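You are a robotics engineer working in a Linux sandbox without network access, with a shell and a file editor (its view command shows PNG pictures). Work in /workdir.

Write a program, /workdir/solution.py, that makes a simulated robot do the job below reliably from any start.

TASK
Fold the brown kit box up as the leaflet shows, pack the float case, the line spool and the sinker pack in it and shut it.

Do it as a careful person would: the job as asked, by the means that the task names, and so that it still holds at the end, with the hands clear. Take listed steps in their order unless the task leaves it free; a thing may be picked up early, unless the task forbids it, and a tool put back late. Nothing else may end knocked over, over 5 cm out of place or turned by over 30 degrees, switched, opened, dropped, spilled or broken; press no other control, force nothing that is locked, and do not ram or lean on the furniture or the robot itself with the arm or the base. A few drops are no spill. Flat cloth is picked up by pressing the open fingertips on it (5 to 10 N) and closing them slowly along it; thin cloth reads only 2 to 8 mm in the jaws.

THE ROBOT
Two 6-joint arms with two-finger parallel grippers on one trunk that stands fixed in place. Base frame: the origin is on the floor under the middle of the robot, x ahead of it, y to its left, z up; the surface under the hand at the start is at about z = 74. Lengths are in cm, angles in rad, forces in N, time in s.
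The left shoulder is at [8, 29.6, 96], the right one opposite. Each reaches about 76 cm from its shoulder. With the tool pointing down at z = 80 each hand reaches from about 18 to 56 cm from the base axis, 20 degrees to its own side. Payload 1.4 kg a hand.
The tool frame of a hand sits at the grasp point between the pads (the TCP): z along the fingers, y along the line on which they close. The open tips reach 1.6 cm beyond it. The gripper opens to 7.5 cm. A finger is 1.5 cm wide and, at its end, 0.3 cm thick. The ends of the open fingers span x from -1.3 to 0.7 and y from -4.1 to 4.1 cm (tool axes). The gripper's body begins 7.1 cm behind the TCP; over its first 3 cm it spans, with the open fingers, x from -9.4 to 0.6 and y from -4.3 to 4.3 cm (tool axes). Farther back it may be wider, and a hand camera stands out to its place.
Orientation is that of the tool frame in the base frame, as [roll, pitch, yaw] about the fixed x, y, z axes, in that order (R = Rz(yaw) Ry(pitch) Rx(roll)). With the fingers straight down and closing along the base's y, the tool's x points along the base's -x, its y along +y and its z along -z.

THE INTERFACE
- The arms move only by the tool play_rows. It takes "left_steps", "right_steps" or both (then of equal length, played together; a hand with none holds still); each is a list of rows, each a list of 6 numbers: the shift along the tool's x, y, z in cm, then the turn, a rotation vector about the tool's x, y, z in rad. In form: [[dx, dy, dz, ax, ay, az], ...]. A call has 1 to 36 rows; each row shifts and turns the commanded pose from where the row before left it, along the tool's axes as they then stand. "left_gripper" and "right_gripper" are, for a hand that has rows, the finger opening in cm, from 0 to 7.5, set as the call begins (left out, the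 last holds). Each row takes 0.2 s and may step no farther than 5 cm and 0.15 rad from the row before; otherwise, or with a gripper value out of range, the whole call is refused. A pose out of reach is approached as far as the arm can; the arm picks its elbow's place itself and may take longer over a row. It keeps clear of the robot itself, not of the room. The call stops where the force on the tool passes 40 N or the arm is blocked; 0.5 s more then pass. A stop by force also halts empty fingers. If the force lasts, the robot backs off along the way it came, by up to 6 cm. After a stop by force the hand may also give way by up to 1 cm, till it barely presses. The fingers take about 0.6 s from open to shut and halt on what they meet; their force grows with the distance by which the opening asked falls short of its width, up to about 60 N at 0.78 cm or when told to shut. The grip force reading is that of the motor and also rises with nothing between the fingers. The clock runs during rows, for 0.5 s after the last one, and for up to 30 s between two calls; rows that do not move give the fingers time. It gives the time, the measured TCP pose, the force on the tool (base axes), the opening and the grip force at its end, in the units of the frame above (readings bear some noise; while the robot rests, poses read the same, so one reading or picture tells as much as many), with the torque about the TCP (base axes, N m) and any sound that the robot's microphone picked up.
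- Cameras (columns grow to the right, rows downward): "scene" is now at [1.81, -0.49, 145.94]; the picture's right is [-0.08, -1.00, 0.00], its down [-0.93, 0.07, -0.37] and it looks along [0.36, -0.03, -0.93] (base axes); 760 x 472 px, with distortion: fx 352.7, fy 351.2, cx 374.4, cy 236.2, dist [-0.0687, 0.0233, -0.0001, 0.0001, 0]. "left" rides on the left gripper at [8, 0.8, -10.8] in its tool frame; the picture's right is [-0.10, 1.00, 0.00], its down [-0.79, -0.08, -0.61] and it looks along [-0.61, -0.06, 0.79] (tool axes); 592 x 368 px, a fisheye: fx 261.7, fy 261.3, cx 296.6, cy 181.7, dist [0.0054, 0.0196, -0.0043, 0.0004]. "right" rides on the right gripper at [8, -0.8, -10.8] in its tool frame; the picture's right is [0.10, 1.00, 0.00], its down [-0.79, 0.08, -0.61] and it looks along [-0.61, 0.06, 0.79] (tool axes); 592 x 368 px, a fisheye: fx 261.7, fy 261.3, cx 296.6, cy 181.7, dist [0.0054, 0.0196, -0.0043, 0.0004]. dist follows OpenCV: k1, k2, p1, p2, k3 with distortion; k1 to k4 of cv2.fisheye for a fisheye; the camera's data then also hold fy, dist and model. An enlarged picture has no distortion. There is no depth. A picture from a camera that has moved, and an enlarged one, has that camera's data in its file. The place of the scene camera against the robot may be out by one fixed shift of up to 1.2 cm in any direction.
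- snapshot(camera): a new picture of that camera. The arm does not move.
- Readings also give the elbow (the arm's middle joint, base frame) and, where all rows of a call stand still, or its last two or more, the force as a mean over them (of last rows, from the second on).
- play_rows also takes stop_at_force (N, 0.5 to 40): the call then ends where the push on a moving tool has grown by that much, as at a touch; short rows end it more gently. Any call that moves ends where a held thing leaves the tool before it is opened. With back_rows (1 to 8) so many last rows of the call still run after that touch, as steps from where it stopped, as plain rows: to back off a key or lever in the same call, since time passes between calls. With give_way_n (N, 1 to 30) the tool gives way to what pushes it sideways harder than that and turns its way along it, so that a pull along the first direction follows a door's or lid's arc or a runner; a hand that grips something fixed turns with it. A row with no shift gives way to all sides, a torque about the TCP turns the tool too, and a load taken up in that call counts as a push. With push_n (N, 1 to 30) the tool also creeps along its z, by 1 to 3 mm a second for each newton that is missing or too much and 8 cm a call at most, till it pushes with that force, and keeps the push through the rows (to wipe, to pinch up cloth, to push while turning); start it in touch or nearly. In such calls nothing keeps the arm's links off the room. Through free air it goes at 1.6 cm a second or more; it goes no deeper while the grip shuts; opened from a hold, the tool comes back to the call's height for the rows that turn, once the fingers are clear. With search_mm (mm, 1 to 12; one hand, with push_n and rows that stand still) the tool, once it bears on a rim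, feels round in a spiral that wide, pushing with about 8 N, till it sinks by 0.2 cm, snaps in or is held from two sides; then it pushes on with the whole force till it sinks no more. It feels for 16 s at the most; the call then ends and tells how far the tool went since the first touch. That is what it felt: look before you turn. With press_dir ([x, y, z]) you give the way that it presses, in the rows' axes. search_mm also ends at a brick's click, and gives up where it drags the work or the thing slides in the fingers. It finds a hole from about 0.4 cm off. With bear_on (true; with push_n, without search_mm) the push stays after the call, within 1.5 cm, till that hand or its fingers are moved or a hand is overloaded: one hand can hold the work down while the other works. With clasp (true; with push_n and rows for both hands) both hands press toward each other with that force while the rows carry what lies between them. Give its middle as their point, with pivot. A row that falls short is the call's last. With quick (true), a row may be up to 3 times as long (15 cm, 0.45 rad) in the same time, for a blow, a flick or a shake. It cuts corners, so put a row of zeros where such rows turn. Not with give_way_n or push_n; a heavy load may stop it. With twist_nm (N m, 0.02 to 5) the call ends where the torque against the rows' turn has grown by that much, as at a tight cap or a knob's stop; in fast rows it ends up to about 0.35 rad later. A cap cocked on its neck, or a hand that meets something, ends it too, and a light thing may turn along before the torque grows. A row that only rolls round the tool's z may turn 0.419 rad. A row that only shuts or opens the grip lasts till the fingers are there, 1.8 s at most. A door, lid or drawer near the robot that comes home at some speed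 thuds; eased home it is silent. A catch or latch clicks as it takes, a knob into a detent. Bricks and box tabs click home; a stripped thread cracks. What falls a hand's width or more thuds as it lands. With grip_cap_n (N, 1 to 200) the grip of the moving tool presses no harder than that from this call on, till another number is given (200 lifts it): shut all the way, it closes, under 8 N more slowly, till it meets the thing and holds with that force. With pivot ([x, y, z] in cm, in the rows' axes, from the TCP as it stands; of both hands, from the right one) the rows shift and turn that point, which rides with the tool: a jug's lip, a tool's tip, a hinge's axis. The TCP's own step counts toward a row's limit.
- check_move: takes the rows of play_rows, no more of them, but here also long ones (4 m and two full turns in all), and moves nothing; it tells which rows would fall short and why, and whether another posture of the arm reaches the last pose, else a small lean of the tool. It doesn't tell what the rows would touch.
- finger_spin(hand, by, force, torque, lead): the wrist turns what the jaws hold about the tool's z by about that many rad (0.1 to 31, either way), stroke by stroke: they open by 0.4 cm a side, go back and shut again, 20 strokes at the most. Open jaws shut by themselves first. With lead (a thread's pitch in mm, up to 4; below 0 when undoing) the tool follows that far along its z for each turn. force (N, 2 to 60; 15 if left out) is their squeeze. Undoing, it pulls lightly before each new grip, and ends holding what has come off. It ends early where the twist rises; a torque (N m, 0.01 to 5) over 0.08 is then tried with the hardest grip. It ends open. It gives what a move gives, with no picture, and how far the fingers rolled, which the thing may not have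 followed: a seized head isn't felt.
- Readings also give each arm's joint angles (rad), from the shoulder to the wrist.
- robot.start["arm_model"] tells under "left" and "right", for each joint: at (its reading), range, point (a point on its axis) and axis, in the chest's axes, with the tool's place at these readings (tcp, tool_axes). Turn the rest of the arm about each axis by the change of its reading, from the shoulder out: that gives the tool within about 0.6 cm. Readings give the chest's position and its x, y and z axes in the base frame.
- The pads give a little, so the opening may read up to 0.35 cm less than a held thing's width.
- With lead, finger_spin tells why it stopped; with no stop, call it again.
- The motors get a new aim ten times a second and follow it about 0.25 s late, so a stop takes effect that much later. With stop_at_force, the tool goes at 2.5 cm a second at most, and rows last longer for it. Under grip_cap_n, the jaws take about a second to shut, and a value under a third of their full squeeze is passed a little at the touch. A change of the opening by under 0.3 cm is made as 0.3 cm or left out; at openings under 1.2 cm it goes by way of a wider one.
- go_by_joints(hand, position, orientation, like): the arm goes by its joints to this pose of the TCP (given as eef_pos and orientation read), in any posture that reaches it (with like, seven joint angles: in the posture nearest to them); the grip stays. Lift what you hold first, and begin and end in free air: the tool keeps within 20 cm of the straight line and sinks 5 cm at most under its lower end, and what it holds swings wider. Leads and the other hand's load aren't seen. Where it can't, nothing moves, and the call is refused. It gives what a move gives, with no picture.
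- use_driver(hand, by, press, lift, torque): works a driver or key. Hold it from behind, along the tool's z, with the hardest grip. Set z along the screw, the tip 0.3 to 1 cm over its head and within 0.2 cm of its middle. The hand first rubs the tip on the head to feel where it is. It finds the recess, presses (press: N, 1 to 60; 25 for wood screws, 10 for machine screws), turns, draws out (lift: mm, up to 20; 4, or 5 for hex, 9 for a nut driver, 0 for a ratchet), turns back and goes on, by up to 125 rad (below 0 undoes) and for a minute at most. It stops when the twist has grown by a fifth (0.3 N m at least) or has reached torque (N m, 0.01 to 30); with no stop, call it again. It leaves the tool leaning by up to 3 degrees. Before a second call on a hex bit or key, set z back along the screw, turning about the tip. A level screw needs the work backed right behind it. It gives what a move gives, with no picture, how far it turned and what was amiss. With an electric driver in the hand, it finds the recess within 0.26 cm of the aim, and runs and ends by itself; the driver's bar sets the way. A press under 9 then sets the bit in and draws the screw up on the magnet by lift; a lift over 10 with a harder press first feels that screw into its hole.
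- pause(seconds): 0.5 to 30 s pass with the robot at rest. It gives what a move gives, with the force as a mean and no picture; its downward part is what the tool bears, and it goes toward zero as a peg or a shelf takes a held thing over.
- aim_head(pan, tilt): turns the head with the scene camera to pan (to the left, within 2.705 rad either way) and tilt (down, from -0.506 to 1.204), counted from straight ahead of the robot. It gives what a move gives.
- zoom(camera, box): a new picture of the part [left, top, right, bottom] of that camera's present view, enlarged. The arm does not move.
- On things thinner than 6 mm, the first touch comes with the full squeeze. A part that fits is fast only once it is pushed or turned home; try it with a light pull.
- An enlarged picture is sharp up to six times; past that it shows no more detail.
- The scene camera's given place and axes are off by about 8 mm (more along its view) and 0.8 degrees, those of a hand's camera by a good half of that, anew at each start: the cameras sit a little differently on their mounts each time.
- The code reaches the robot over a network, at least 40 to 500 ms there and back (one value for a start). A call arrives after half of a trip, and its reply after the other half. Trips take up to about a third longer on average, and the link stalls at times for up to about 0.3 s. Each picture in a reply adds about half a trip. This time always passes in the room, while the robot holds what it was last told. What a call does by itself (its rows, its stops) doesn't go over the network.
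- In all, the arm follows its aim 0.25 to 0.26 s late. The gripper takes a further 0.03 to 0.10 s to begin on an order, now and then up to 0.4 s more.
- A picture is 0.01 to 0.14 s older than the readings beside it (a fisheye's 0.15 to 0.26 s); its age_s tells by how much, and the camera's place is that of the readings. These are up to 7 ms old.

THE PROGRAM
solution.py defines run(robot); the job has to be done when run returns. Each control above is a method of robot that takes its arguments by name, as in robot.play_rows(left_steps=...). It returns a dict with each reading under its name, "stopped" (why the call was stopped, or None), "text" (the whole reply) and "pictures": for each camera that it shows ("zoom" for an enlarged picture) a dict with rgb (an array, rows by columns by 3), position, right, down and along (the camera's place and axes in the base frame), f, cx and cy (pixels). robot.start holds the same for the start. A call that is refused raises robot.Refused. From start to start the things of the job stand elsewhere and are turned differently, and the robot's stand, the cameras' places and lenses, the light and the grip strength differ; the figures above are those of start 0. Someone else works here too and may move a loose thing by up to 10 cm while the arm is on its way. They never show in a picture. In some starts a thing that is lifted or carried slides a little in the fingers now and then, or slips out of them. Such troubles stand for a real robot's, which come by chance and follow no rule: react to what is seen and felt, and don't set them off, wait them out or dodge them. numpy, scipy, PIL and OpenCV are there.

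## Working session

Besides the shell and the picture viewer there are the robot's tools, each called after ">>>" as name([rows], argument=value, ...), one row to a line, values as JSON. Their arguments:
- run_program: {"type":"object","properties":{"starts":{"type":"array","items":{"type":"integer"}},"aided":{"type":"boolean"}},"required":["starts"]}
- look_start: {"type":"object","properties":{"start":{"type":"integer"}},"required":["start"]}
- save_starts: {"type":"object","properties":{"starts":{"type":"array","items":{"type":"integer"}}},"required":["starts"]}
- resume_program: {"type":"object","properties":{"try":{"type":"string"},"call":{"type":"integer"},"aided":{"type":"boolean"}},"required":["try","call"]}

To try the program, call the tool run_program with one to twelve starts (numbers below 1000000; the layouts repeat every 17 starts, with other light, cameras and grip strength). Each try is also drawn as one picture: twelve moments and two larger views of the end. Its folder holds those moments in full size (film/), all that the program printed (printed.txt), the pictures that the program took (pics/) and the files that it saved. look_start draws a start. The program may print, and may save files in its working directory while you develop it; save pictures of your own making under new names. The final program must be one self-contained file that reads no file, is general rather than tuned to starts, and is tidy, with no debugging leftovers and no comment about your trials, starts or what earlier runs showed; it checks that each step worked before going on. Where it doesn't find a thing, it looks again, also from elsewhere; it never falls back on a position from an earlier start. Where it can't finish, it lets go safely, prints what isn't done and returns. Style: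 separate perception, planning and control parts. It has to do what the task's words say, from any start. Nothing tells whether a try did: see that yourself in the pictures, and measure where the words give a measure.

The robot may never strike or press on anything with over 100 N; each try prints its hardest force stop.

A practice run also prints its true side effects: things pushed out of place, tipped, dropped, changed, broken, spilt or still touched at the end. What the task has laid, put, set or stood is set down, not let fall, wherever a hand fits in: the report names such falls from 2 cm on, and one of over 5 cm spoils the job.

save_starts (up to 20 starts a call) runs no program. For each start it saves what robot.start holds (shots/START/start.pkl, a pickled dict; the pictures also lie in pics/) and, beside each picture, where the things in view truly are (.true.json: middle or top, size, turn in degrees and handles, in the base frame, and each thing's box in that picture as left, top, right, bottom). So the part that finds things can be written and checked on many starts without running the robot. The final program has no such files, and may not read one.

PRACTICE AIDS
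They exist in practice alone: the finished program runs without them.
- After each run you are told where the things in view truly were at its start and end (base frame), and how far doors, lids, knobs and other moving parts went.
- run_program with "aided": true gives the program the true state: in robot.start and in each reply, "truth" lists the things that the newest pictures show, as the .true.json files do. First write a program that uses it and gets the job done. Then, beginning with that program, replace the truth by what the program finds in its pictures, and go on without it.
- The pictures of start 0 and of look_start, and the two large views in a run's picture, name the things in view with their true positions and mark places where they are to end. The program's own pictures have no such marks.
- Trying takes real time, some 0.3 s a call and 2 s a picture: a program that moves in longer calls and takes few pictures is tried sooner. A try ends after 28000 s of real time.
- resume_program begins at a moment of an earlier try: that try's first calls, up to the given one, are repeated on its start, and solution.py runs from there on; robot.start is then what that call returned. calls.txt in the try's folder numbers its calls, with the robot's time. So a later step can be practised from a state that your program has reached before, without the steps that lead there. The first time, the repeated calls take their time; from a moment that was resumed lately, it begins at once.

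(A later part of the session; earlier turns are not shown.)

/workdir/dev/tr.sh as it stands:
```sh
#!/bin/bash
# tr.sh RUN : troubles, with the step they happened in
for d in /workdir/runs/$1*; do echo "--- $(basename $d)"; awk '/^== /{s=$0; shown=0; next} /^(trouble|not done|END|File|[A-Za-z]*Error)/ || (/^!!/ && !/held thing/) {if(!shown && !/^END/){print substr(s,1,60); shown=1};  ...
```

>>> run_program(starts=[31,26,29,30,33,18,17,21], aided=true)

```text
start 31: the program ran to its end; ended at 406 s after 247 calls; force stops 0; side effects: none; picture: runs/074_start31/film.png
truly, at the start (base frame, cm): brown kit box middle [37.2, 13.1, 74.1], turned 149.0 degrees; float case middle [28.5, 46.6, 74.9], turned -23.0 degrees; brown kit box inside top [37.2, 13.0, 74.3], turned 149.0 degrees; line spool middle [48.3, 46.6, 74.8], turned -92.0 degrees; sinker pack middle [35.5, -22.8, 74.9], turned -106.0 degrees; brown kit box lid middle [26.5, -4.9, 74.1], turned to 0.0 degrees (shut 90.0, open 0.0); brown kit box back wall middle [31.7, 3.9, 74.1], turned to -0.0 degrees (shut 90.0, open 0.0); brown kit box right lid wing middle [17.6, 0.1, 74.1], turned to 0.0 degrees (shut 90.0, open 0.0); brown kit box right front ear middle [33.2, 28.1, 74.1], turned to -0.0 degrees (shut 90.0, open 0.0); brown kit box right back ear middle [22.2, 9.7, 74.1], turned to 0.0 degrees (shut 90.0, open 0.0); brown kit box left lid wing middle [35.1, -10.4, 74.1], turned to 0.0 degrees (shut 90.0, open 0.0); brown kit box right side middle [27.6, 18.9, 74.1], turned to 0.0 degrees (shut 90.0, open 0.0); brown kit box left back ear middle [41.4, -1.8, 74.1], turned to 0.0 degrees (shut 90.0, open 0.0); brown kit box lid flap middle [21.5, -13.2, 74.1], turned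 to 0.0 degrees (shut 90.0, open 0.0); brown kit box front wall middle [42.8, 22.3, 74.1], turned to -0.0 degrees (shut 90.0, open 0.0); brown kit box wall top middle [44.2, 24.8, 74.1], turned to -0.0 degrees (shut 90.0, open 0.0)
truly, at the end (base frame, cm): brown kit box middle [35.4, 6.0, 74.2], turned 180.0 degrees; float case middle [28.5, 46.6, 74.9], turned -23.0 degrees; brown kit box inside top [35.4, 5.9, 74.3], turned 180.0 degrees; line spool middle [48.3, 46.6, 74.8], turned -92.0 degrees; sinker pack middle [36.2, -34.6, 74.9], turned 179.0 degrees; brown kit box lid flap middle [35.3, -23.4, 79.5], turned to 36.8 degrees (shut 90.0, open 0.0); yellow core pin middle [36.0, -60.9, 75.5], turned -90.0 degrees; brown kit box inner wall middle [35.5, 22.5, 74.2], turned to 0.0 degrees (shut 90.0, open 0.0); blue core pin middle [36.0, -65.3, 75.5], turned -90.0 degrees; brown kit box right lid wing middle [25.1, -14.9, 76.1], turned to 0.0 degrees (shut 90.0, open 0.0); brown kit box right front ear middle [28.5, 14.2, 77.6], turned to 83.8 degrees (shut 90.0, open 0.0); brown kit box wall top middle [35.5, 19.7, 74.2], turned to 0.0 degrees (shut 90.0, open 0.0); brown kit box lid middle [35.3, -14.7, 76.0], turned to 14.5 degrees (shut 90.0, open 0.0); brown kit box front wall middle [35.4, 16.8, 74.2], turned to 0.2 degrees (shut 90.0, open 0.0); red core pin middle [36.0, -69.7, 75.4], turned -90.0 degrees; pin board middle [40.7, -65.3, 75.0], turned -90.0 degrees
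truly, parts that move: brown kit box lid turns from 90 (shut) to 0 (open) degrees: 0 at the start, 0 to 49 on the way, 14.5 at the end; brown kit box back wall turns from 90 (shut) to 0 (open) degrees: -0 at the start, -2.5 to 4.3 on the way, -0.8 at the end; brown kit box right lid wing turns from 90 (shut) to 0 (open) degrees: 0 at the start, 0 to 0 on the way, 0 at the end; brown kit box right front ear turns from 90 (shut) to 0 (open) degrees: -0 at the start, -6.8 to 143.3 on the way, 83.8 at the end; brown kit box right back ear turns from 90 (shut) to 0 (open) degrees: 0 at the start, -7.1 to 0 on the way, -0.9 at the end; brown kit box left lid wing turns from 90 (shut) to 0 (open) degrees: 0 at the start, -0.1 to 0 on the way, -0.1 at the end; brown kit box right side turns from 90 (shut) to 0 (open) degrees: 0 at the start, 0 to 139.5 on the way, 66.7 at the end; brown kit box left back ear turns from 90 (shut) to 0 (open) degrees: 0 at the start, -0.7 to 0.5 on the way, -0.6 at the end

start 26: the program ran to its end; ended at 850 s after 527 calls; force stops 0; side effects: none; picture: runs/074_start26/film.png
truly, at the start (base frame, cm): brown kit box middle [32.7, 14.6, 74.1], turned 162.0 degrees; float case middle [34.5, 40.1, 74.9], turned -16.0 degrees; brown kit box inside top [32.7, 14.4, 74.3], turned 162.0 degrees; line spool middle [46.9, 42.6, 74.8], turned -95.0 degrees; sinker pack middle [35.2, -26.9, 74.9], turned -73.0 degrees; brown kit box back wall middle [29.3, 4.4, 74.1], turned to -0.0 degrees (shut 90.0, open 0.0); brown kit box lid middle [26.1, -5.3, 74.1], turned to -0.0 degrees (shut 90.0, open 0.0); brown kit box right back ear middle [18.7, 8.0, 74.1], turned to 0.0 degrees (shut 90.0, open 0.0); brown kit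 box right lid wing middle [16.4, -2.4, 74.1], turned to 0.0 degrees (shut 90.0, open 0.0); brown kit box right front ear middle [25.5, 28.3, 74.1], turned to -0.0 degrees (shut 90.0, open 0.0); brown kit box left back ear middle [40.0, 0.9, 74.1], turned to 0.0 degrees (shut 90.0, open 0.0); brown kit box left lid wing middle [35.7, -8.8, 74.1], turned to 0.0 degrees (shut 90.0, open 0.0); brown kit box lid flap middle [23.1, -14.5, 74.1], turned to 0.0 degrees (shut 90.0, open 0.0); brown kit box wall top middle [37.0, 27.5, 74.1], turned to -0.0 degrees (shut 90.0, open 0.0); brown kit box front wall middle [36.1, 24.8, 74.1], turned to -0.0 degrees (shut 90.0, open 0.0); brown kit box inner wall middle [37.9, 30.2, 74.1], turned to -0.0 degrees (shut 90.0, open 0.0)
truly, at the end (base frame, cm): brown kit box middle [36.2, -0.7, 74.1], turned -180.0 degrees; yellow core pin middle [36.0, -65.9, 75.5], turned -90.0 degrees; blue core pin middle [36.0, -70.3, 75.5], turned -90.0 degrees; red core pin middle [36.0, -74.7, 75.4], turned -90.0 degrees; pin board middle [40.7, -70.3, 75.0], turned -90.0 degrees; brown kit box wall top middle [36.2, 7.2, 79.3], turned to 79.7 degrees (shut 90.0, open 0.0); brown kit box back wall middle [36.3, -8.9, 76.7], turned to 87.7 degrees (shut 90.0, open 0.0); brown kit box front wall middle [36.2, 7.5, 76.7], turned to 89.5 degrees (shut 90.0, open 0.0); brown kit box inner wall middle [36.2, 6.8, 76.9], turned to 99.4 degrees (shut 90.0, open 0.0); brown kit box lid flap middle [36.2, 6.4, 76.8], turned to 86.0 degrees (shut 90.0, open 0.0)
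truly, parts that move: brown kit box back wall turns from 90 (shut) to 0 (open) degrees: -0 at the start, -2.3 to 90.6 on the way, 87.7 at the end; brown kit box lid turns from 90 (shut) to 0 (open) degrees: -0 at the start, -0 to 93.8 on the way, 93.8 at the end; brown kit box right back ear turns from 90 (shut) to 0 (open) degrees: 0 at the start, -6.9 to 155.6 on the way, 90.9 at the end; brown kit box right lid wing turns from 90 (shut) to 0 (open) degrees: 0 at the start, 0 to 157.2 on the way, 93.1 at the end; brown kit box right front ear turns from 90 (shut) to 0 (open) degrees: -0 at the start, -6.7 to 143.2 on the way, 89.6 at the end; brown kit box left back ear turns from 90 (shut) to 0 (open) degrees: 0 at the start, -12.9 to 156.1 on the way, 90.2 at the end; brown kit box left lid wing turns from 90 (shut) to 0 (open) degrees: 0 at the start, -0.5 to 157.3 on the way, 93 at the end; brown kit box lid flap turns from 90 (shut) to 0 (open) degrees: 0 at the start, -20.6 to 123.3 on the way, 86 at the end

start 29: the program ran to its end; ended at 738 s after 396 calls; force stops 0; side effects: none; picture: runs/074_start29/film.png
truly, at the start (base frame, cm): brown kit box middle [34.9, -3.6, 74.1], turned 180.0 degrees; float case middle [29.1, 26.4, 74.9], turned -36.0 degrees; brown kit box inside top [34.9, -3.8, 74.3], turned 180.0 degrees; line spool middle [47.8, 24.2, 74.8], turned -56.0 degrees; sinker pack middle [33.7, -42.4, 74.9], turned -78.0 degrees; brown kit box inner wall middle [35.0, 12.9, 74.1], turned to -0.0 degrees (shut 90.0, open 0.0); brown kit box wall top middle [35.0, 10.0, 74.1], turned to -0.0 degrees (shut 90.0, open 0.0); brown kit box front wall middle [35.0, 7.1, 74.1], turned to -0.0 degrees (shut 90.0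, open 0.0); brown kit box left front ear middle [46.2, 7.1, 74.1], turned to -0.0 degrees (shut 90.0, open 0.0); brown kit box right back ear middle [23.7, -14.2, 74.1], turned to 0.0 degrees (shut 90.0, open 0.0); brown kit box back wall middle [34.9, -14.3, 74.1], turned to -0.0 degrees (shut 90.0, open 0.0); brown kit box right front ear middle [23.7, 7.2, 74.1], turned to -0.0 degrees (shut 90.0, open 0.0); brown kit box right lid wing middle [24.7, -24.8, 74.1], turned to 0.0 degrees (shut 90.0, open 0.0); brown kit box lid middle [34.9, -24.5, 74.1], turned to 0.0 degrees (shut 90.0, open 0.0); brown kit box right side middle [23.7, -3.6, 74.1], turned to 0.0 degrees (shut 90.0, open 0.0); brown kit box left back ear middle [46.1, -14.3, 74.1], turned to 0.0 degrees (shut 90.0, open 0.0)
truly, at the end (base frame, cm): brown kit box middle [35.9, 2.7, 74.1], turned 179.0 degrees; brown kit box wall top middle [36.0, 10.5, 79.3], turned to 79.5 degrees (shut 90.0, open 0.0); brown kit box front wall middle [36.0, 10.9, 76.7], turned to 89.5 degrees (shut 90.0, open 0.0); brown kit box inner wall middle [36.0, 10.2, 76.9], turned to 99.6 degrees (shut 90.0, open 0.0); brown kit box lid flap middle [36.0, 9.7, 76.7], turned to 85.8 degrees (shut 90.0, open 0.0); brown kit box right back ear middle [30.1, -5.1, 76.6], turned to 89.8 degrees (shut 90.0, open 0.0); brown kit box back wall middle [35.8, -5.6, 76.7], turned to 87.7 degrees (shut 90.0, open 0.0)
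truly, parts that move: brown kit box inner wall turns from 90 (shut) to 0 (open) degrees: -0 at the start, -0 to 109.1 on the way, 99.6 at the end; brown kit box wall top turns from 90 (shut) to 0 (open) degrees: -0 at the start, -0 to 98.5 on the way, 79.5 at the end; brown kit box front wall turns from 90 (shut) to 0 (open) degrees: -0 at the start, -1.2 to 90.5 on the way, 89.5 at the end; brown kit box left front ear turns from 90 (shut) to 0 (open) degrees: -0 at the start, -11.8 to 144.1 on the way, 89.6 at the end; brown kit box right back ear turns from 90 (shut) to 0 (open) degrees: 0 at the start, -6.7 to 155.2 on the way, 89.8 at the end; brown kit box back wall turns from 90 (shut) to 0 (open) degrees: -0 at the start, -2.4 to 90.5 on the way, 87.7 at the end; brown kit box right front ear turns from 90 (shut) to 0 (open) degrees: -0 at the start, -6.6 to 143.4 on the way, 89.6 at the end; brown kit box right lid wing turns from 90 (shut) to 0 (open) degrees: 0 at the start, 0 to 157 on the way, 92.9 at the end

start 30: the program ran to its end; ended at 773 s after 399 calls; force stops 0; side effects: none; picture: runs/074_start30/film.png
truly, at the start (base frame, cm): brown kit box middle [45.9, 1.1, 74.1], turned 159.0 degrees; float case middle [41.5, 36.8, 74.9], turned -12.0 degrees; brown kit box inside top [45.8, 0.9, 74.3], turned 159.0 degrees; line spool middle [54.8, 35.0, 74.8], turned -105.0 degrees; sinker pack middle [47.2, -31.4, 74.9], turned -85.0 degrees; brown kit box right front ear middle [39.2, 15.1, 74.1], turned to -0.0 degrees (shut 90.0, open 0.0); brown kit box right side middle [35.4, 5.1, 74.1], turned to 0.0 degrees (shut 90.0, open 0.0); brown kit box right back ear middle [31.6, -4.9, 74.1], turned to 0.0 degrees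 (shut 90.0, open 0.0); brown kit box right lid wing middle [28.8, -15.2, 74.1], turned to 0.0 degrees (shut 90.0, open 0.0); brown kit box front wall middle [49.7, 11.1, 74.1], turned to -0.0 degrees (shut 90.0, open 0.0); brown kit box wall top middle [50.7, 13.8, 74.1], turned to -0.0 degrees (shut 90.0, open 0.0); brown kit box inner wall middle [51.7, 16.5, 74.1], turned to -0.0 degrees (shut 90.0, open 0.0); brown kit box back wall middle [42.1, -8.9, 74.1], turned to -0.0 degrees (shut 90.0, open 0.0); brown kit box lid middle [38.4, -18.5, 74.1], turned to 0.0 degrees (shut 90.0, open 0.0); brown kit box lid flap middle [35.0, -27.6, 74.1], turned to 0.0 degrees (shut 90.0, open 0.0); brown kit box left front ear middle [60.2, 7.1, 74.1], turned to -0.0 degrees (shut 90.0, open 0.0)
truly, at the end (base frame, cm): brown kit box middle [39.0, 2.0, 74.1], turned 178.0 degrees; brown kit box wall top middle [39.2, 9.8, 79.3], turned to 81.0 degrees (shut 90.0, open 0.0); brown kit box front wall middle [39.3, 10.2, 76.7], turned to 89.5 degrees (shut 90.0, open 0.0); brown kit box inner wall middle [39.2, 9.4, 76.8], turned to 98.1 degrees (shut 90.0, open 0.0); yellow core pin middle [46.0, -70.9, 75.5], turned -90.0 degrees; brown kit box lid flap middle [39.2, 9.0, 76.7], turned to 85.8 degrees (shut 90.0, open 0.0)
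truly, parts that move: brown kit box right front ear turns from 90 (shut) to 0 (open) degrees: -0 at the start, -7.6 to 143.2 on the way, 89.6 at the end; brown kit box right side turns from 90 (shut) to 0 (open) degrees: 0 at the start, 0 to 139.9 on the way, 91.3 at the end; brown kit box right back ear turns from 90 (shut) to 0 (open) degrees: 0 at the start, -7.9 to 155.7 on the way, 89.7 at the end; brown kit box right lid wing turns from 90 (shut) to 0 (open) degrees: 0 at the start, 0 to 157.4 on the way, 93.1 at the end; brown kit box front wall turns from 90 (shut) to 0 (open) degrees: -0 at the start, -1.1 to 90.5 on the way, 89.5 at the end; brown kit box wall top turns from 90 (shut) to 0 (open) degrees: -0 at the start, -0.1 to 98 on the way, 81 at the end; brown kit box inner wall turns from 90 (shut) to 0 (open) degrees: -0 at the start, -0 to 110.8 on the way, 98.1 at the end; brown kit box back wall turns from 90 (shut) to 0 (open) degrees: -0 at the start, -2.4 to 90.6 on the way, 87.7 at the end

start 33: the program ran to its end; ended at 743 s after 429 calls; force stops 0; side effects: none; picture: runs/074_start33/film.png
truly, at the start (base frame, cm): brown kit box middle [45.5, 18.1, 74.1], turned -150.0 degrees; float case middle [43.2, 42.5, 74.9], turned 2.0 degrees; brown kit box inside top [45.6, 17.9, 74.3], turned -150.0 degrees; line spool middle [58.7, 41.5, 74.8], turned -101.0 degrees; sinker pack middle [42.8, -27.9, 74.9], turned -82.0 degrees; brown kit box inner wall middle [37.4, 32.4, 74.1], turned to -0.0 degrees (shut 90.0, open 0.0); brown kit box wall top middle [38.8, 29.9, 74.1], turned to -0.0 degrees (shut 90.0, open 0.0); brown kit box front wall middle [40.2, 27.4, 74.1], turned to -0.0 degrees (shut 90.0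, open 0.0); brown kit box right back ear middle [41.1, 3.3, 74.1], turned to 0.0 degrees (shut 90.0, open 0.0); brown kit box right front ear middle [30.5, 21.9, 74.1], turned to -0.0 degrees (shut 90.0, open 0.0); brown kit box left front ear middle [49.9, 33.0, 74.1], turned to -0.0 degrees (shut 90.0, open 0.0); brown kit box right side middle [35.8, 12.5, 74.1], turned to 0.0 degrees (shut 90.0, open 0.0); brown kit box right lid wing middle [47.2, -5.4, 74.1], turned to 0.0 degrees (shut 90.0, open 0.0); brown kit box left side middle [55.3, 23.6, 74.1], turned to 0.0 degrees (shut 90.0, open 0.0); brown kit box back wall middle [50.9, 8.8, 74.1], turned to -0.0 degrees (shut 90.0, open 0.0); brown kit box lid middle [55.9, -0.1, 74.1], turned to 0.0 degrees (shut 90.0, open 0.0)
truly, at the end (base frame, cm): brown kit box middle [38.7, -2.9, 74.1], turned 180.0 degrees; yellow core pin middle [46.0, -65.9, 75.5], turned -90.0 degrees; brown kit box right back ear middle [32.9, -10.7, 76.7], turned to 89.9 degrees (shut 90.0, open 0.0); brown kit box back wall middle [38.7, -11.2, 76.7], turned to 87.6 degrees (shut 90.0, open 0.0); blue core pin middle [46.0, -70.3, 75.5], turned -90.0 degrees; brown kit box wall top middle [38.8, 4.9, 79.3], turned to 80.1 degrees (shut 90.0, open 0.0)
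truly, parts that move: brown kit box inner wall turns from 90 (shut) to 0 (open) degrees: -0 at the start, -0 to 110.3 on the way, 99 at the end; brown kit box wall top turns from 90 (shut) to 0 (open) degrees: -0 at the start, -0.1 to 97.5 on the way, 80.1 at the end; brown kit box front wall turns from 90 (shut) to 0 (open) degrees: -0 at the start, -0.9 to 90.5 on the way, 89.5 at the end; brown kit box right back ear turns from 90 (shut) to 0 (open) degrees: 0 at the start, -7.1 to 154.9 on the way, 89.9 at the end; brown kit box right front ear turns from 90 (shut) to 0 (open) degrees: -0 at the start, -6.8 to 143.5 on the way, 89.6 at the end; brown kit box left front ear turns from 90 (shut) to 0 (open) degrees: -0 at the start, -12.1 to 143.9 on the way, 89.6 at the end; brown kit box right side turns from 90 (shut) to 0 (open) degrees: 0 at the start, 0 to 139.5 on the way, 90.8 at the end; brown kit box right lid wing turns from 90 (shut) to 0 (open) degrees: 0 at the start, 0 to 153.4 on the way, 90.8 at the end

start 18: the program ran to its end; ended at 733 s after 401 calls; force stops 0; side effects: none; picture: runs/074_start18/film.png
truly, at the start (base frame, cm): brown kit box middle [51.3, 1.3, 74.1], turned 150.0 degrees; float case middle [47.9, 36.2, 74.9], turned -22.0 degrees; brown kit box inside top [51.3, 1.2, 74.3], turned 150.0 degrees; line spool middle [61.2, 34.4, 74.8], turned -76.0 degrees; sinker pack middle [52.6, -32.9, 74.9], turned -75.0 degrees; brown kit box lid flap middle [36.0, -25.2, 74.1], turned to 0.0 degrees (shut 90.0, open 0.0); yellow core pin middle [51.0, -70.9, 75.5], turned -90.0 degrees; brown kit box left lid wing middle [49.5, -22.2, 74.1], turned to 0.0 degrees (shut 90.0, open 0.0); blue core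 pin middle [51.0, -75.3, 75.5], turned -90.0 degrees; brown kit box lid middle [40.9, -16.8, 74.1], turned to -0.0 degrees (shut 90.0, open 0.0); red core pin middle [51.0, -79.7, 75.4], turned -90.0 degrees; pin board middle [55.7, -75.3, 75.0], turned -90.0 degrees; brown kit box right lid wing middle [31.9, -12.0, 74.1], turned to 0.0 degrees (shut 90.0, open 0.0); brown kit box left back ear middle [55.7, -13.5, 74.1], turned to 0.0 degrees (shut 90.0, open 0.0)
truly, at the end (base frame, cm): brown kit box middle [39.3, 0.7, 74.1], turned 179.0 degrees; brown kit box wall top middle [39.4, 8.6, 79.3], turned to 79.7 degrees (shut 90.0, open 0.0); brown kit box right back ear middle [33.4, -7.0, 76.7], turned to 89.7 degrees (shut 90.0, open 0.0); brown kit box front wall middle [39.4, 8.9, 76.7], turned to 89.5 degrees (shut 90.0, open 0.0); brown kit box inner wall middle [39.4, 8.2, 76.9], turned to 99.3 degrees (shut 90.0, open 0.0); brown kit box lid flap middle [39.4, 7.8, 76.7], turned to 86.0 degrees (shut 90.0, open 0.0); brown kit box back wall middle [39.1, -7.5, 76.7], turned to 87.7 degrees (shut 90.0, open 0.0)
truly, parts that move: brown kit box lid flap turns from 90 (shut) to 0 (open) degrees: 0 at the start, -20.6 to 123.9 on the way, 86 at the end; brown kit box left lid wing turns from 90 (shut) to 0 (open) degrees: 0 at the start, 0 to 156.8 on the way, 92.8 at the end; brown kit box lid turns from 90 (shut) to 0 (open) degrees: -0 at the start, -0 to 93.8 on the way, 93.8 at the end; brown kit box right lid wing turns from 90 (shut) to 0 (open) degrees: 0 at the start, 0 to 156.8 on the way, 92.8 at the end; brown kit box left back ear turns from 90 (shut) to 0 (open) degrees: 0 at the start, -12.8 to 155.4 on the way, 89.8 at the end; brown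 kit box right front ear turns from 90 (shut) to 0 (open) degrees: -0 at the start, -7.1 to 143.6 on the way, 89.6 at the end; brown kit box right side turns from 90 (shut) to 0 (open) degrees: 0 at the start, 0 to 139.6 on the way, 90.9 at the end; brown kit box front wall turns from 90 (shut) to 0 (open) degrees: -0 at the start, -1.5 to 90.5 on the way, 89.5 at the end

start 17: the program ran to its end; ended at 739 s after 427 calls; force stops 0; side effects: none; picture: runs/074_start17/film.png
truly, at the start (base frame, cm): brown kit box middle [31.6, 10.2, 74.1], turned -153.0 degrees; float case middle [36.0, 37.2, 74.9], turned -15.0 degrees; brown kit box inside top [31.7, 10.1, 74.3], turned -153.0 degrees; line spool middle [48.9, 38.9, 74.8], turned -88.0 degrees; sinker pack middle [33.6, -32.0, 74.9], turned -76.0 degrees; brown kit box right back ear middle [26.4, -4.3, 74.1], turned to 0.0 degrees (shut 90.0, open 0.0); brown kit box right side middle [21.6, 5.2, 74.1], turned to -0.0 degrees (shut 90.0, open 0.0); brown kit box back wall middle [36.4, 0.6, 74.1], turned to -0.0 degrees (shut 90.0, open 0.0); brown kit box left front ear middle [36.9, 24.9, 74.1], turned to -0.0 degrees (shut 90.0, open 0.0); brown kit box right lid wing middle [32.1, -13.3, 74.1], turned to 0.0 degrees (shut 90.0, open 0.0); brown kit box inner wall middle [24.3, 24.9, 74.1], turned to -0.0 degrees (shut 90.0, open 0.0); brown kit box wall top middle [25.6, 22.4, 74.1], turned to -0.0 degrees (shut 90.0, open 0.0); brown kit box front wall middle [26.8, 19.8, 74.1], turned to -0.0 degrees (shut 90.0, open 0.0); brown kit box right front ear middle [16.8, 14.8, 74.1], turned to -0.0 degrees (shut 90.0, open 0.0); brown kit box lid middle [41.0, -8.5, 74.1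], turned to 0.0 degrees (shut 90.0, open 0.0); brown kit box left side middle [41.7, 15.2, 74.1], turned to 0.0 degrees (shut 90.0, open 0.0)
truly, at the end (base frame, cm): brown kit box middle [36.2, -0.5, 74.1], turned 180.0 degrees; yellow core pin middle [36.0, -70.9, 75.5], turned -90.0 degrees; brown kit box right back ear middle [30.4, -8.3, 76.7], turned to 89.6 degrees (shut 90.0, open 0.0); brown kit box wall top middle [36.2, 7.3, 79.3], turned to 80.4 degrees (shut 90.0, open 0.0); blue core pin middle [36.0, -75.3, 75.5], turned -90.0 degrees; brown kit box back wall middle [36.1, -8.8, 76.7], turned to 87.7 degrees (shut 90.0, open 0.0); brown kit box front wall middle [36.2, 7.7, 76.7], turned to 89.5 degrees (shut 90.0, open 0.0); brown kit box inner wall middle [36.2, 7.0, 76.8], turned to 98.6 degrees (shut 90.0, open 0.0); brown kit box lid flap middle [36.2, 6.5, 76.7], turned to 85.7 degrees (shut 90.0, open 0.0)
truly, parts that move: brown kit box right back ear turns from 90 (shut) to 0 (open) degrees: 0 at the start, -6.8 to 155.1 on the way, 89.6 at the end; brown kit box right side turns from 90 (shut) to 0 (open) degrees: -0 at the start, -0 to 139.4 on the way, 90.9 at the end; brown kit box back wall turns from 90 (shut) to 0 (open) degrees: -0 at the start, -2.4 to 90.6 on the way, 87.7 at the end; brown kit box left front ear turns from 90 (shut) to 0 (open) degrees: -0 at the start, -7.5 to 143.7 on the way, 89.6 at the end; brown kit box right lid wing turns from 90 (shut) to 0 (open) degrees: 0 at the start, 0 to 156.9 on the way, 92.9 at the end; brown kit box inner wall turns from 90 (shut) to 0 (open) degrees: -0 at the start, -0 to 110.8 on the way, 98.6 at the end; brown kit box wall top turns from 90 (shut) to 0 (open) degrees: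 -0 at the start, -0 to 97.6 on the way, 80.4 at the end; brown kit box front wall turns from 90 (shut) to 0 (open) degrees: -0 at the start, -0.5 to 90.5 on the way, 89.5 at the end

start 21: the program ran to its end; ended at 947 s after 579 calls; force stops 0; side effects: none; picture: runs/074_start21/film.png
truly, at the start (base frame, cm): brown kit box middle [51.6, 6.1, 74.1], turned -171.0 degrees; float case middle [54.2, 30.9, 74.9], turned -3.0 degrees; brown kit box inside top [51.6, 5.9, 74.3], turned -171.0 degrees; line spool middle [65.9, 33.4, 74.8], turned -83.0 degrees; sinker pack middle [55.4, -36.7, 74.9], turned -61.0 degrees; brown kit box right front ear middle [38.8, 14.9, 74.1], turned to -0.0 degrees (shut 90.0, open 0.0); brown kit box right back ear middle [42.3, -6.3, 74.1], turned to 0.0 degrees (shut 90.0, open 0.0); brown kit box inner wall middle [49.0, 22.3, 74.1], turned to -0.0 degrees (shut 90.0, open 0.0); brown kit box wall top middle [49.4, 19.5, 74.1], turned to -0.0 degrees (shut 90.0, open 0.0); brown kit box right lid wing middle [45.0, -16.6, 74.1], turned to 0.0 degrees (shut 90.0, open 0.0); brown kit box front wall middle [49.9, 16.6, 74.1], turned to -0.0 degrees (shut 90.0, open 0.0); brown kit box right side middle [40.5, 4.2, 74.1], turned to 0.0 degrees (shut 90.0, open 0.0); brown kit box back wall middle [53.3, -4.5, 74.1], turned to -0.0 degrees (shut 90.0, open 0.0); brown kit box lid middle [55.0, -14.6, 74.1], turned to 0.0 degrees (shut 90.0, open 0.0); brown kit box left front ear middle [60.9, 18.5, 74.1], turned to -0.0 degrees (shut 90.0, open 0.0); brown kit box lid flap middle [56.5, -24.2, 74.1], turned to 0.0 degrees (shut 90.0, open 0.0)
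truly, at the end (base frame, cm): brown kit box middle [44.0, 3.0, 74.1], turned -180.0 degrees; brown kit box wall top middle [44.0, 10.9, 79.3], turned to 79.8 degrees (shut 90.0, open 0.0); brown kit box front wall middle [44.0, 11.2, 76.7], turned to 89.5 degrees (shut 90.0, open 0.0); brown kit box inner wall middle [44.0, 10.5, 76.9], turned to 99.3 degrees (shut 90.0, open 0.0); brown kit box lid flap middle [44.0, 10.1, 76.7], turned to 85.9 degrees (shut 90.0, open 0.0)
truly, parts that move: brown kit box right front ear turns from 90 (shut) to 0 (open) degrees: -0 at the start, -6.7 to 143.1 on the way, 89.6 at the end; brown kit box right back ear turns from 90 (shut) to 0 (open) degrees: 0 at the start, -6.8 to 155.9 on the way, 90.9 at the end; brown kit box inner wall turns from 90 (shut) to 0 (open) degrees: -0 at the start, -0 to 110.8 on the way, 99.3 at the end; brown kit box wall top turns from 90 (shut) to 0 (open) degrees: -0 at the start, -0 to 97.1 on the way, 79.8 at the end; brown kit box right lid wing turns from 90 (shut) to 0 (open) degrees: 0 at the start, 0 to 157.8 on the way, 93.5 at the end; brown kit box front wall turns from 90 (shut) to 0 (open) degrees: -0 at the start, -0.7 to 90.5 on the way, 89.5 at the end; brown kit box right side turns from 90 (shut) to 0 (open) degrees: 0 at the start, 0 to 139.3 on the way, 91 at the end; brown kit box back wall turns from 90 (shut) to 0 (open) degrees: -0 at the start, -2.6 to 90.6 on the way, 87.7 at the end
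```

```bash
cd /workdir; dev/tr.sh 074; for d in runs/074*; do awk '/^== 10/{a=substr($7,2)} /^== 11/{printf "%d ", substr($7,2)-a}' $d/log.txt; done; grep -h "leant\|thud" runs/074*/log.txt | cut -c1-150
```

```text
--- 074_start17
== 18 pack the sinker pack #351 614s (36.1,-0.5,180) F=90 T=
   trouble: the right hand does not hold the sinker pack
   END 427 739s cpu 28 F=90 T=80 I=99 B=88 L=94 fl=86 s+=91 w+=93 fe+=90 be+=90 s-=90 w-=93 fe-=90 be-=90 B[36.2 -0.5]180
--- 074_start18
   END 401 733s cpu 27 F=90 T=80 I=99 B=88 L=94 fl=86 s+=91 w+=93 fe+=90 be+=90 s-=90 w-=93 fe-=90 be-=90 B[39.3 0.7]179
--- 074_start21
== 10 lock the inner wall #195 360s (44.2,-2.9,165) F=48 T=1
   trouble: the tabs have not clicked
   END 579 947s cpu 25 F=90 T=80 I=99 B=89 L=93 fl=86 s+=91 w+=94 fe+=90 be+=91 s-=90 w-=94 fe-=90 be-=90 B[44.0 3.0]180
--- 074_start26
== 1 make room for folding #42 80s (32.7,14.8,162)  B[32.7 1
   trouble: the right hand does not hold the sinker pack
   trouble: the right hand does not hold the sinker pack
== 2 fold side wall +1 #76 128s (32.7,14.8,162)  B[32.7 14.6
   trouble: no way to fold the side+
   trouble: no way to fold the side+
   trouble: no way to fold the side+
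   END 527 850s cpu 60 F=90 T=80 I=99 B=88 L=94 fl=86 s+=91 w+=93 fe+=90 be+=91 s-=90 w-=93 fe-=90 be-=90 B[36.2 -0.7]180
--- 074_start29
   END 396 738s cpu 26 F=90 T=80 I=100 B=88 L=94 fl=86 s+=91 w+=93 fe+=90 be+=90 s-=90 w-=95 fe-=90 be-=90 B[35.9 2.7]179
--- 074_start30
   END 399 773s cpu 27 F=90 T=81 I=98 B=88 L=94 fl=86 s+=91 w+=93 fe+=90 be+=90 s-=90 w-=94 fe-=90 be-=90 B[39.0 2.0]178
--- 074_start31
== 4 fold front ear+ #149 256s (28.5,6.9,192) F=1 L=18 fl=33
   trouble: no free way for the left hand
== 6 set the box down #199 354s (35.8,3.4,180) F=1 B=-2 L=8 
   trouble: no way to set the box down
   trouble: no way to set the box down
   trouble: no way to set the box down
   trouble: no way to set the box down
   not done: set the box down; fold back ear+; fold back ear-; fold the front wall; lock the inner wall; fold the back wall; fold wing+; fold wing-; fold the flap; put the b
   END 247 406s cpu 28 B=-1 L=14 fl=37 s+=67 fe+=84 be+=-1 s-=76 fe-=85 be-=-1 B[35.4 6.0]180
--- 074_start33
== 16 pack the float case #326 589s (38.6,-2.8,180) F=90 T=8
   trouble: the left hand does not hold the float case
   END 429 743s cpu 36 F=90 T=80 I=99 B=88 L=94 fl=86 s+=91 w+=91 fe+=90 be+=90 s-=90 w-=92 fe-=90 be-=90 B[38.7 -2.9]180
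41 38 219 36 35 35 33 
```

```bash
cd /workdir; ls; wc -l src/*.py; ls dev | tr '\n' ' '; ls -d runs/* tries/* 2>/dev/null | tail -12
```

```text
dev
old
pics
runs
shots
solution.py
src
start0
tmp
   104 src/a_geom.py
   129 src/b_box.py
   366 src/c_vision.py
   120 src/d_kin.py
   851 src/e_plan.py
   114 src/f_arm.py
    32 src/g_eyes.py
   222 src/h_job.py
   136 src/i_seeing.py
   410 src/j_steps.py
    28 src/k_run.py
  2512 total
addcal.py b.sh brief.sh data.py dbg.py e1.py e2.py e3.py e4.py e5.py e6.py e7.py e8.py e9.py ed.py fake.py kin0.py last.sh lib0.py mont.py off.py pic.py start0.py t1.py t10.py t11.py t12.py t13.py t14.py t15.py t16.py t17.py t18.py t19.py t2.py t20.py t21.py t22.py t23.py t24.py t25.py t26.py t27.py t28.py t29.py t3.py t30.py t31.py t32.py t33.py t34.py t35.py t36.py t37.py t38.py t39.py t4.py t40.py t41.py t42.py t43.py t44.py t45.py t46.py t47.py t48.py t49.py t5.py t50.py t51.py t6.py t7.py t8.py t9.py tops.pkl tr.sh util.py vis0.py x1.py x10.py x11.py x12.py x13.py x14.py x15.py x16.py x2.py x3.py x4.py x5.py x6.py x7.py x8.py x9.py runs/070_start8
runs/071_start3
runs/072_start3
runs/073_start3
runs/074_start17
runs/074_start18
runs/074_start21
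runs/074_start26
runs/074_start29
runs/074_start30
runs/074_start31
runs/074_start33
```

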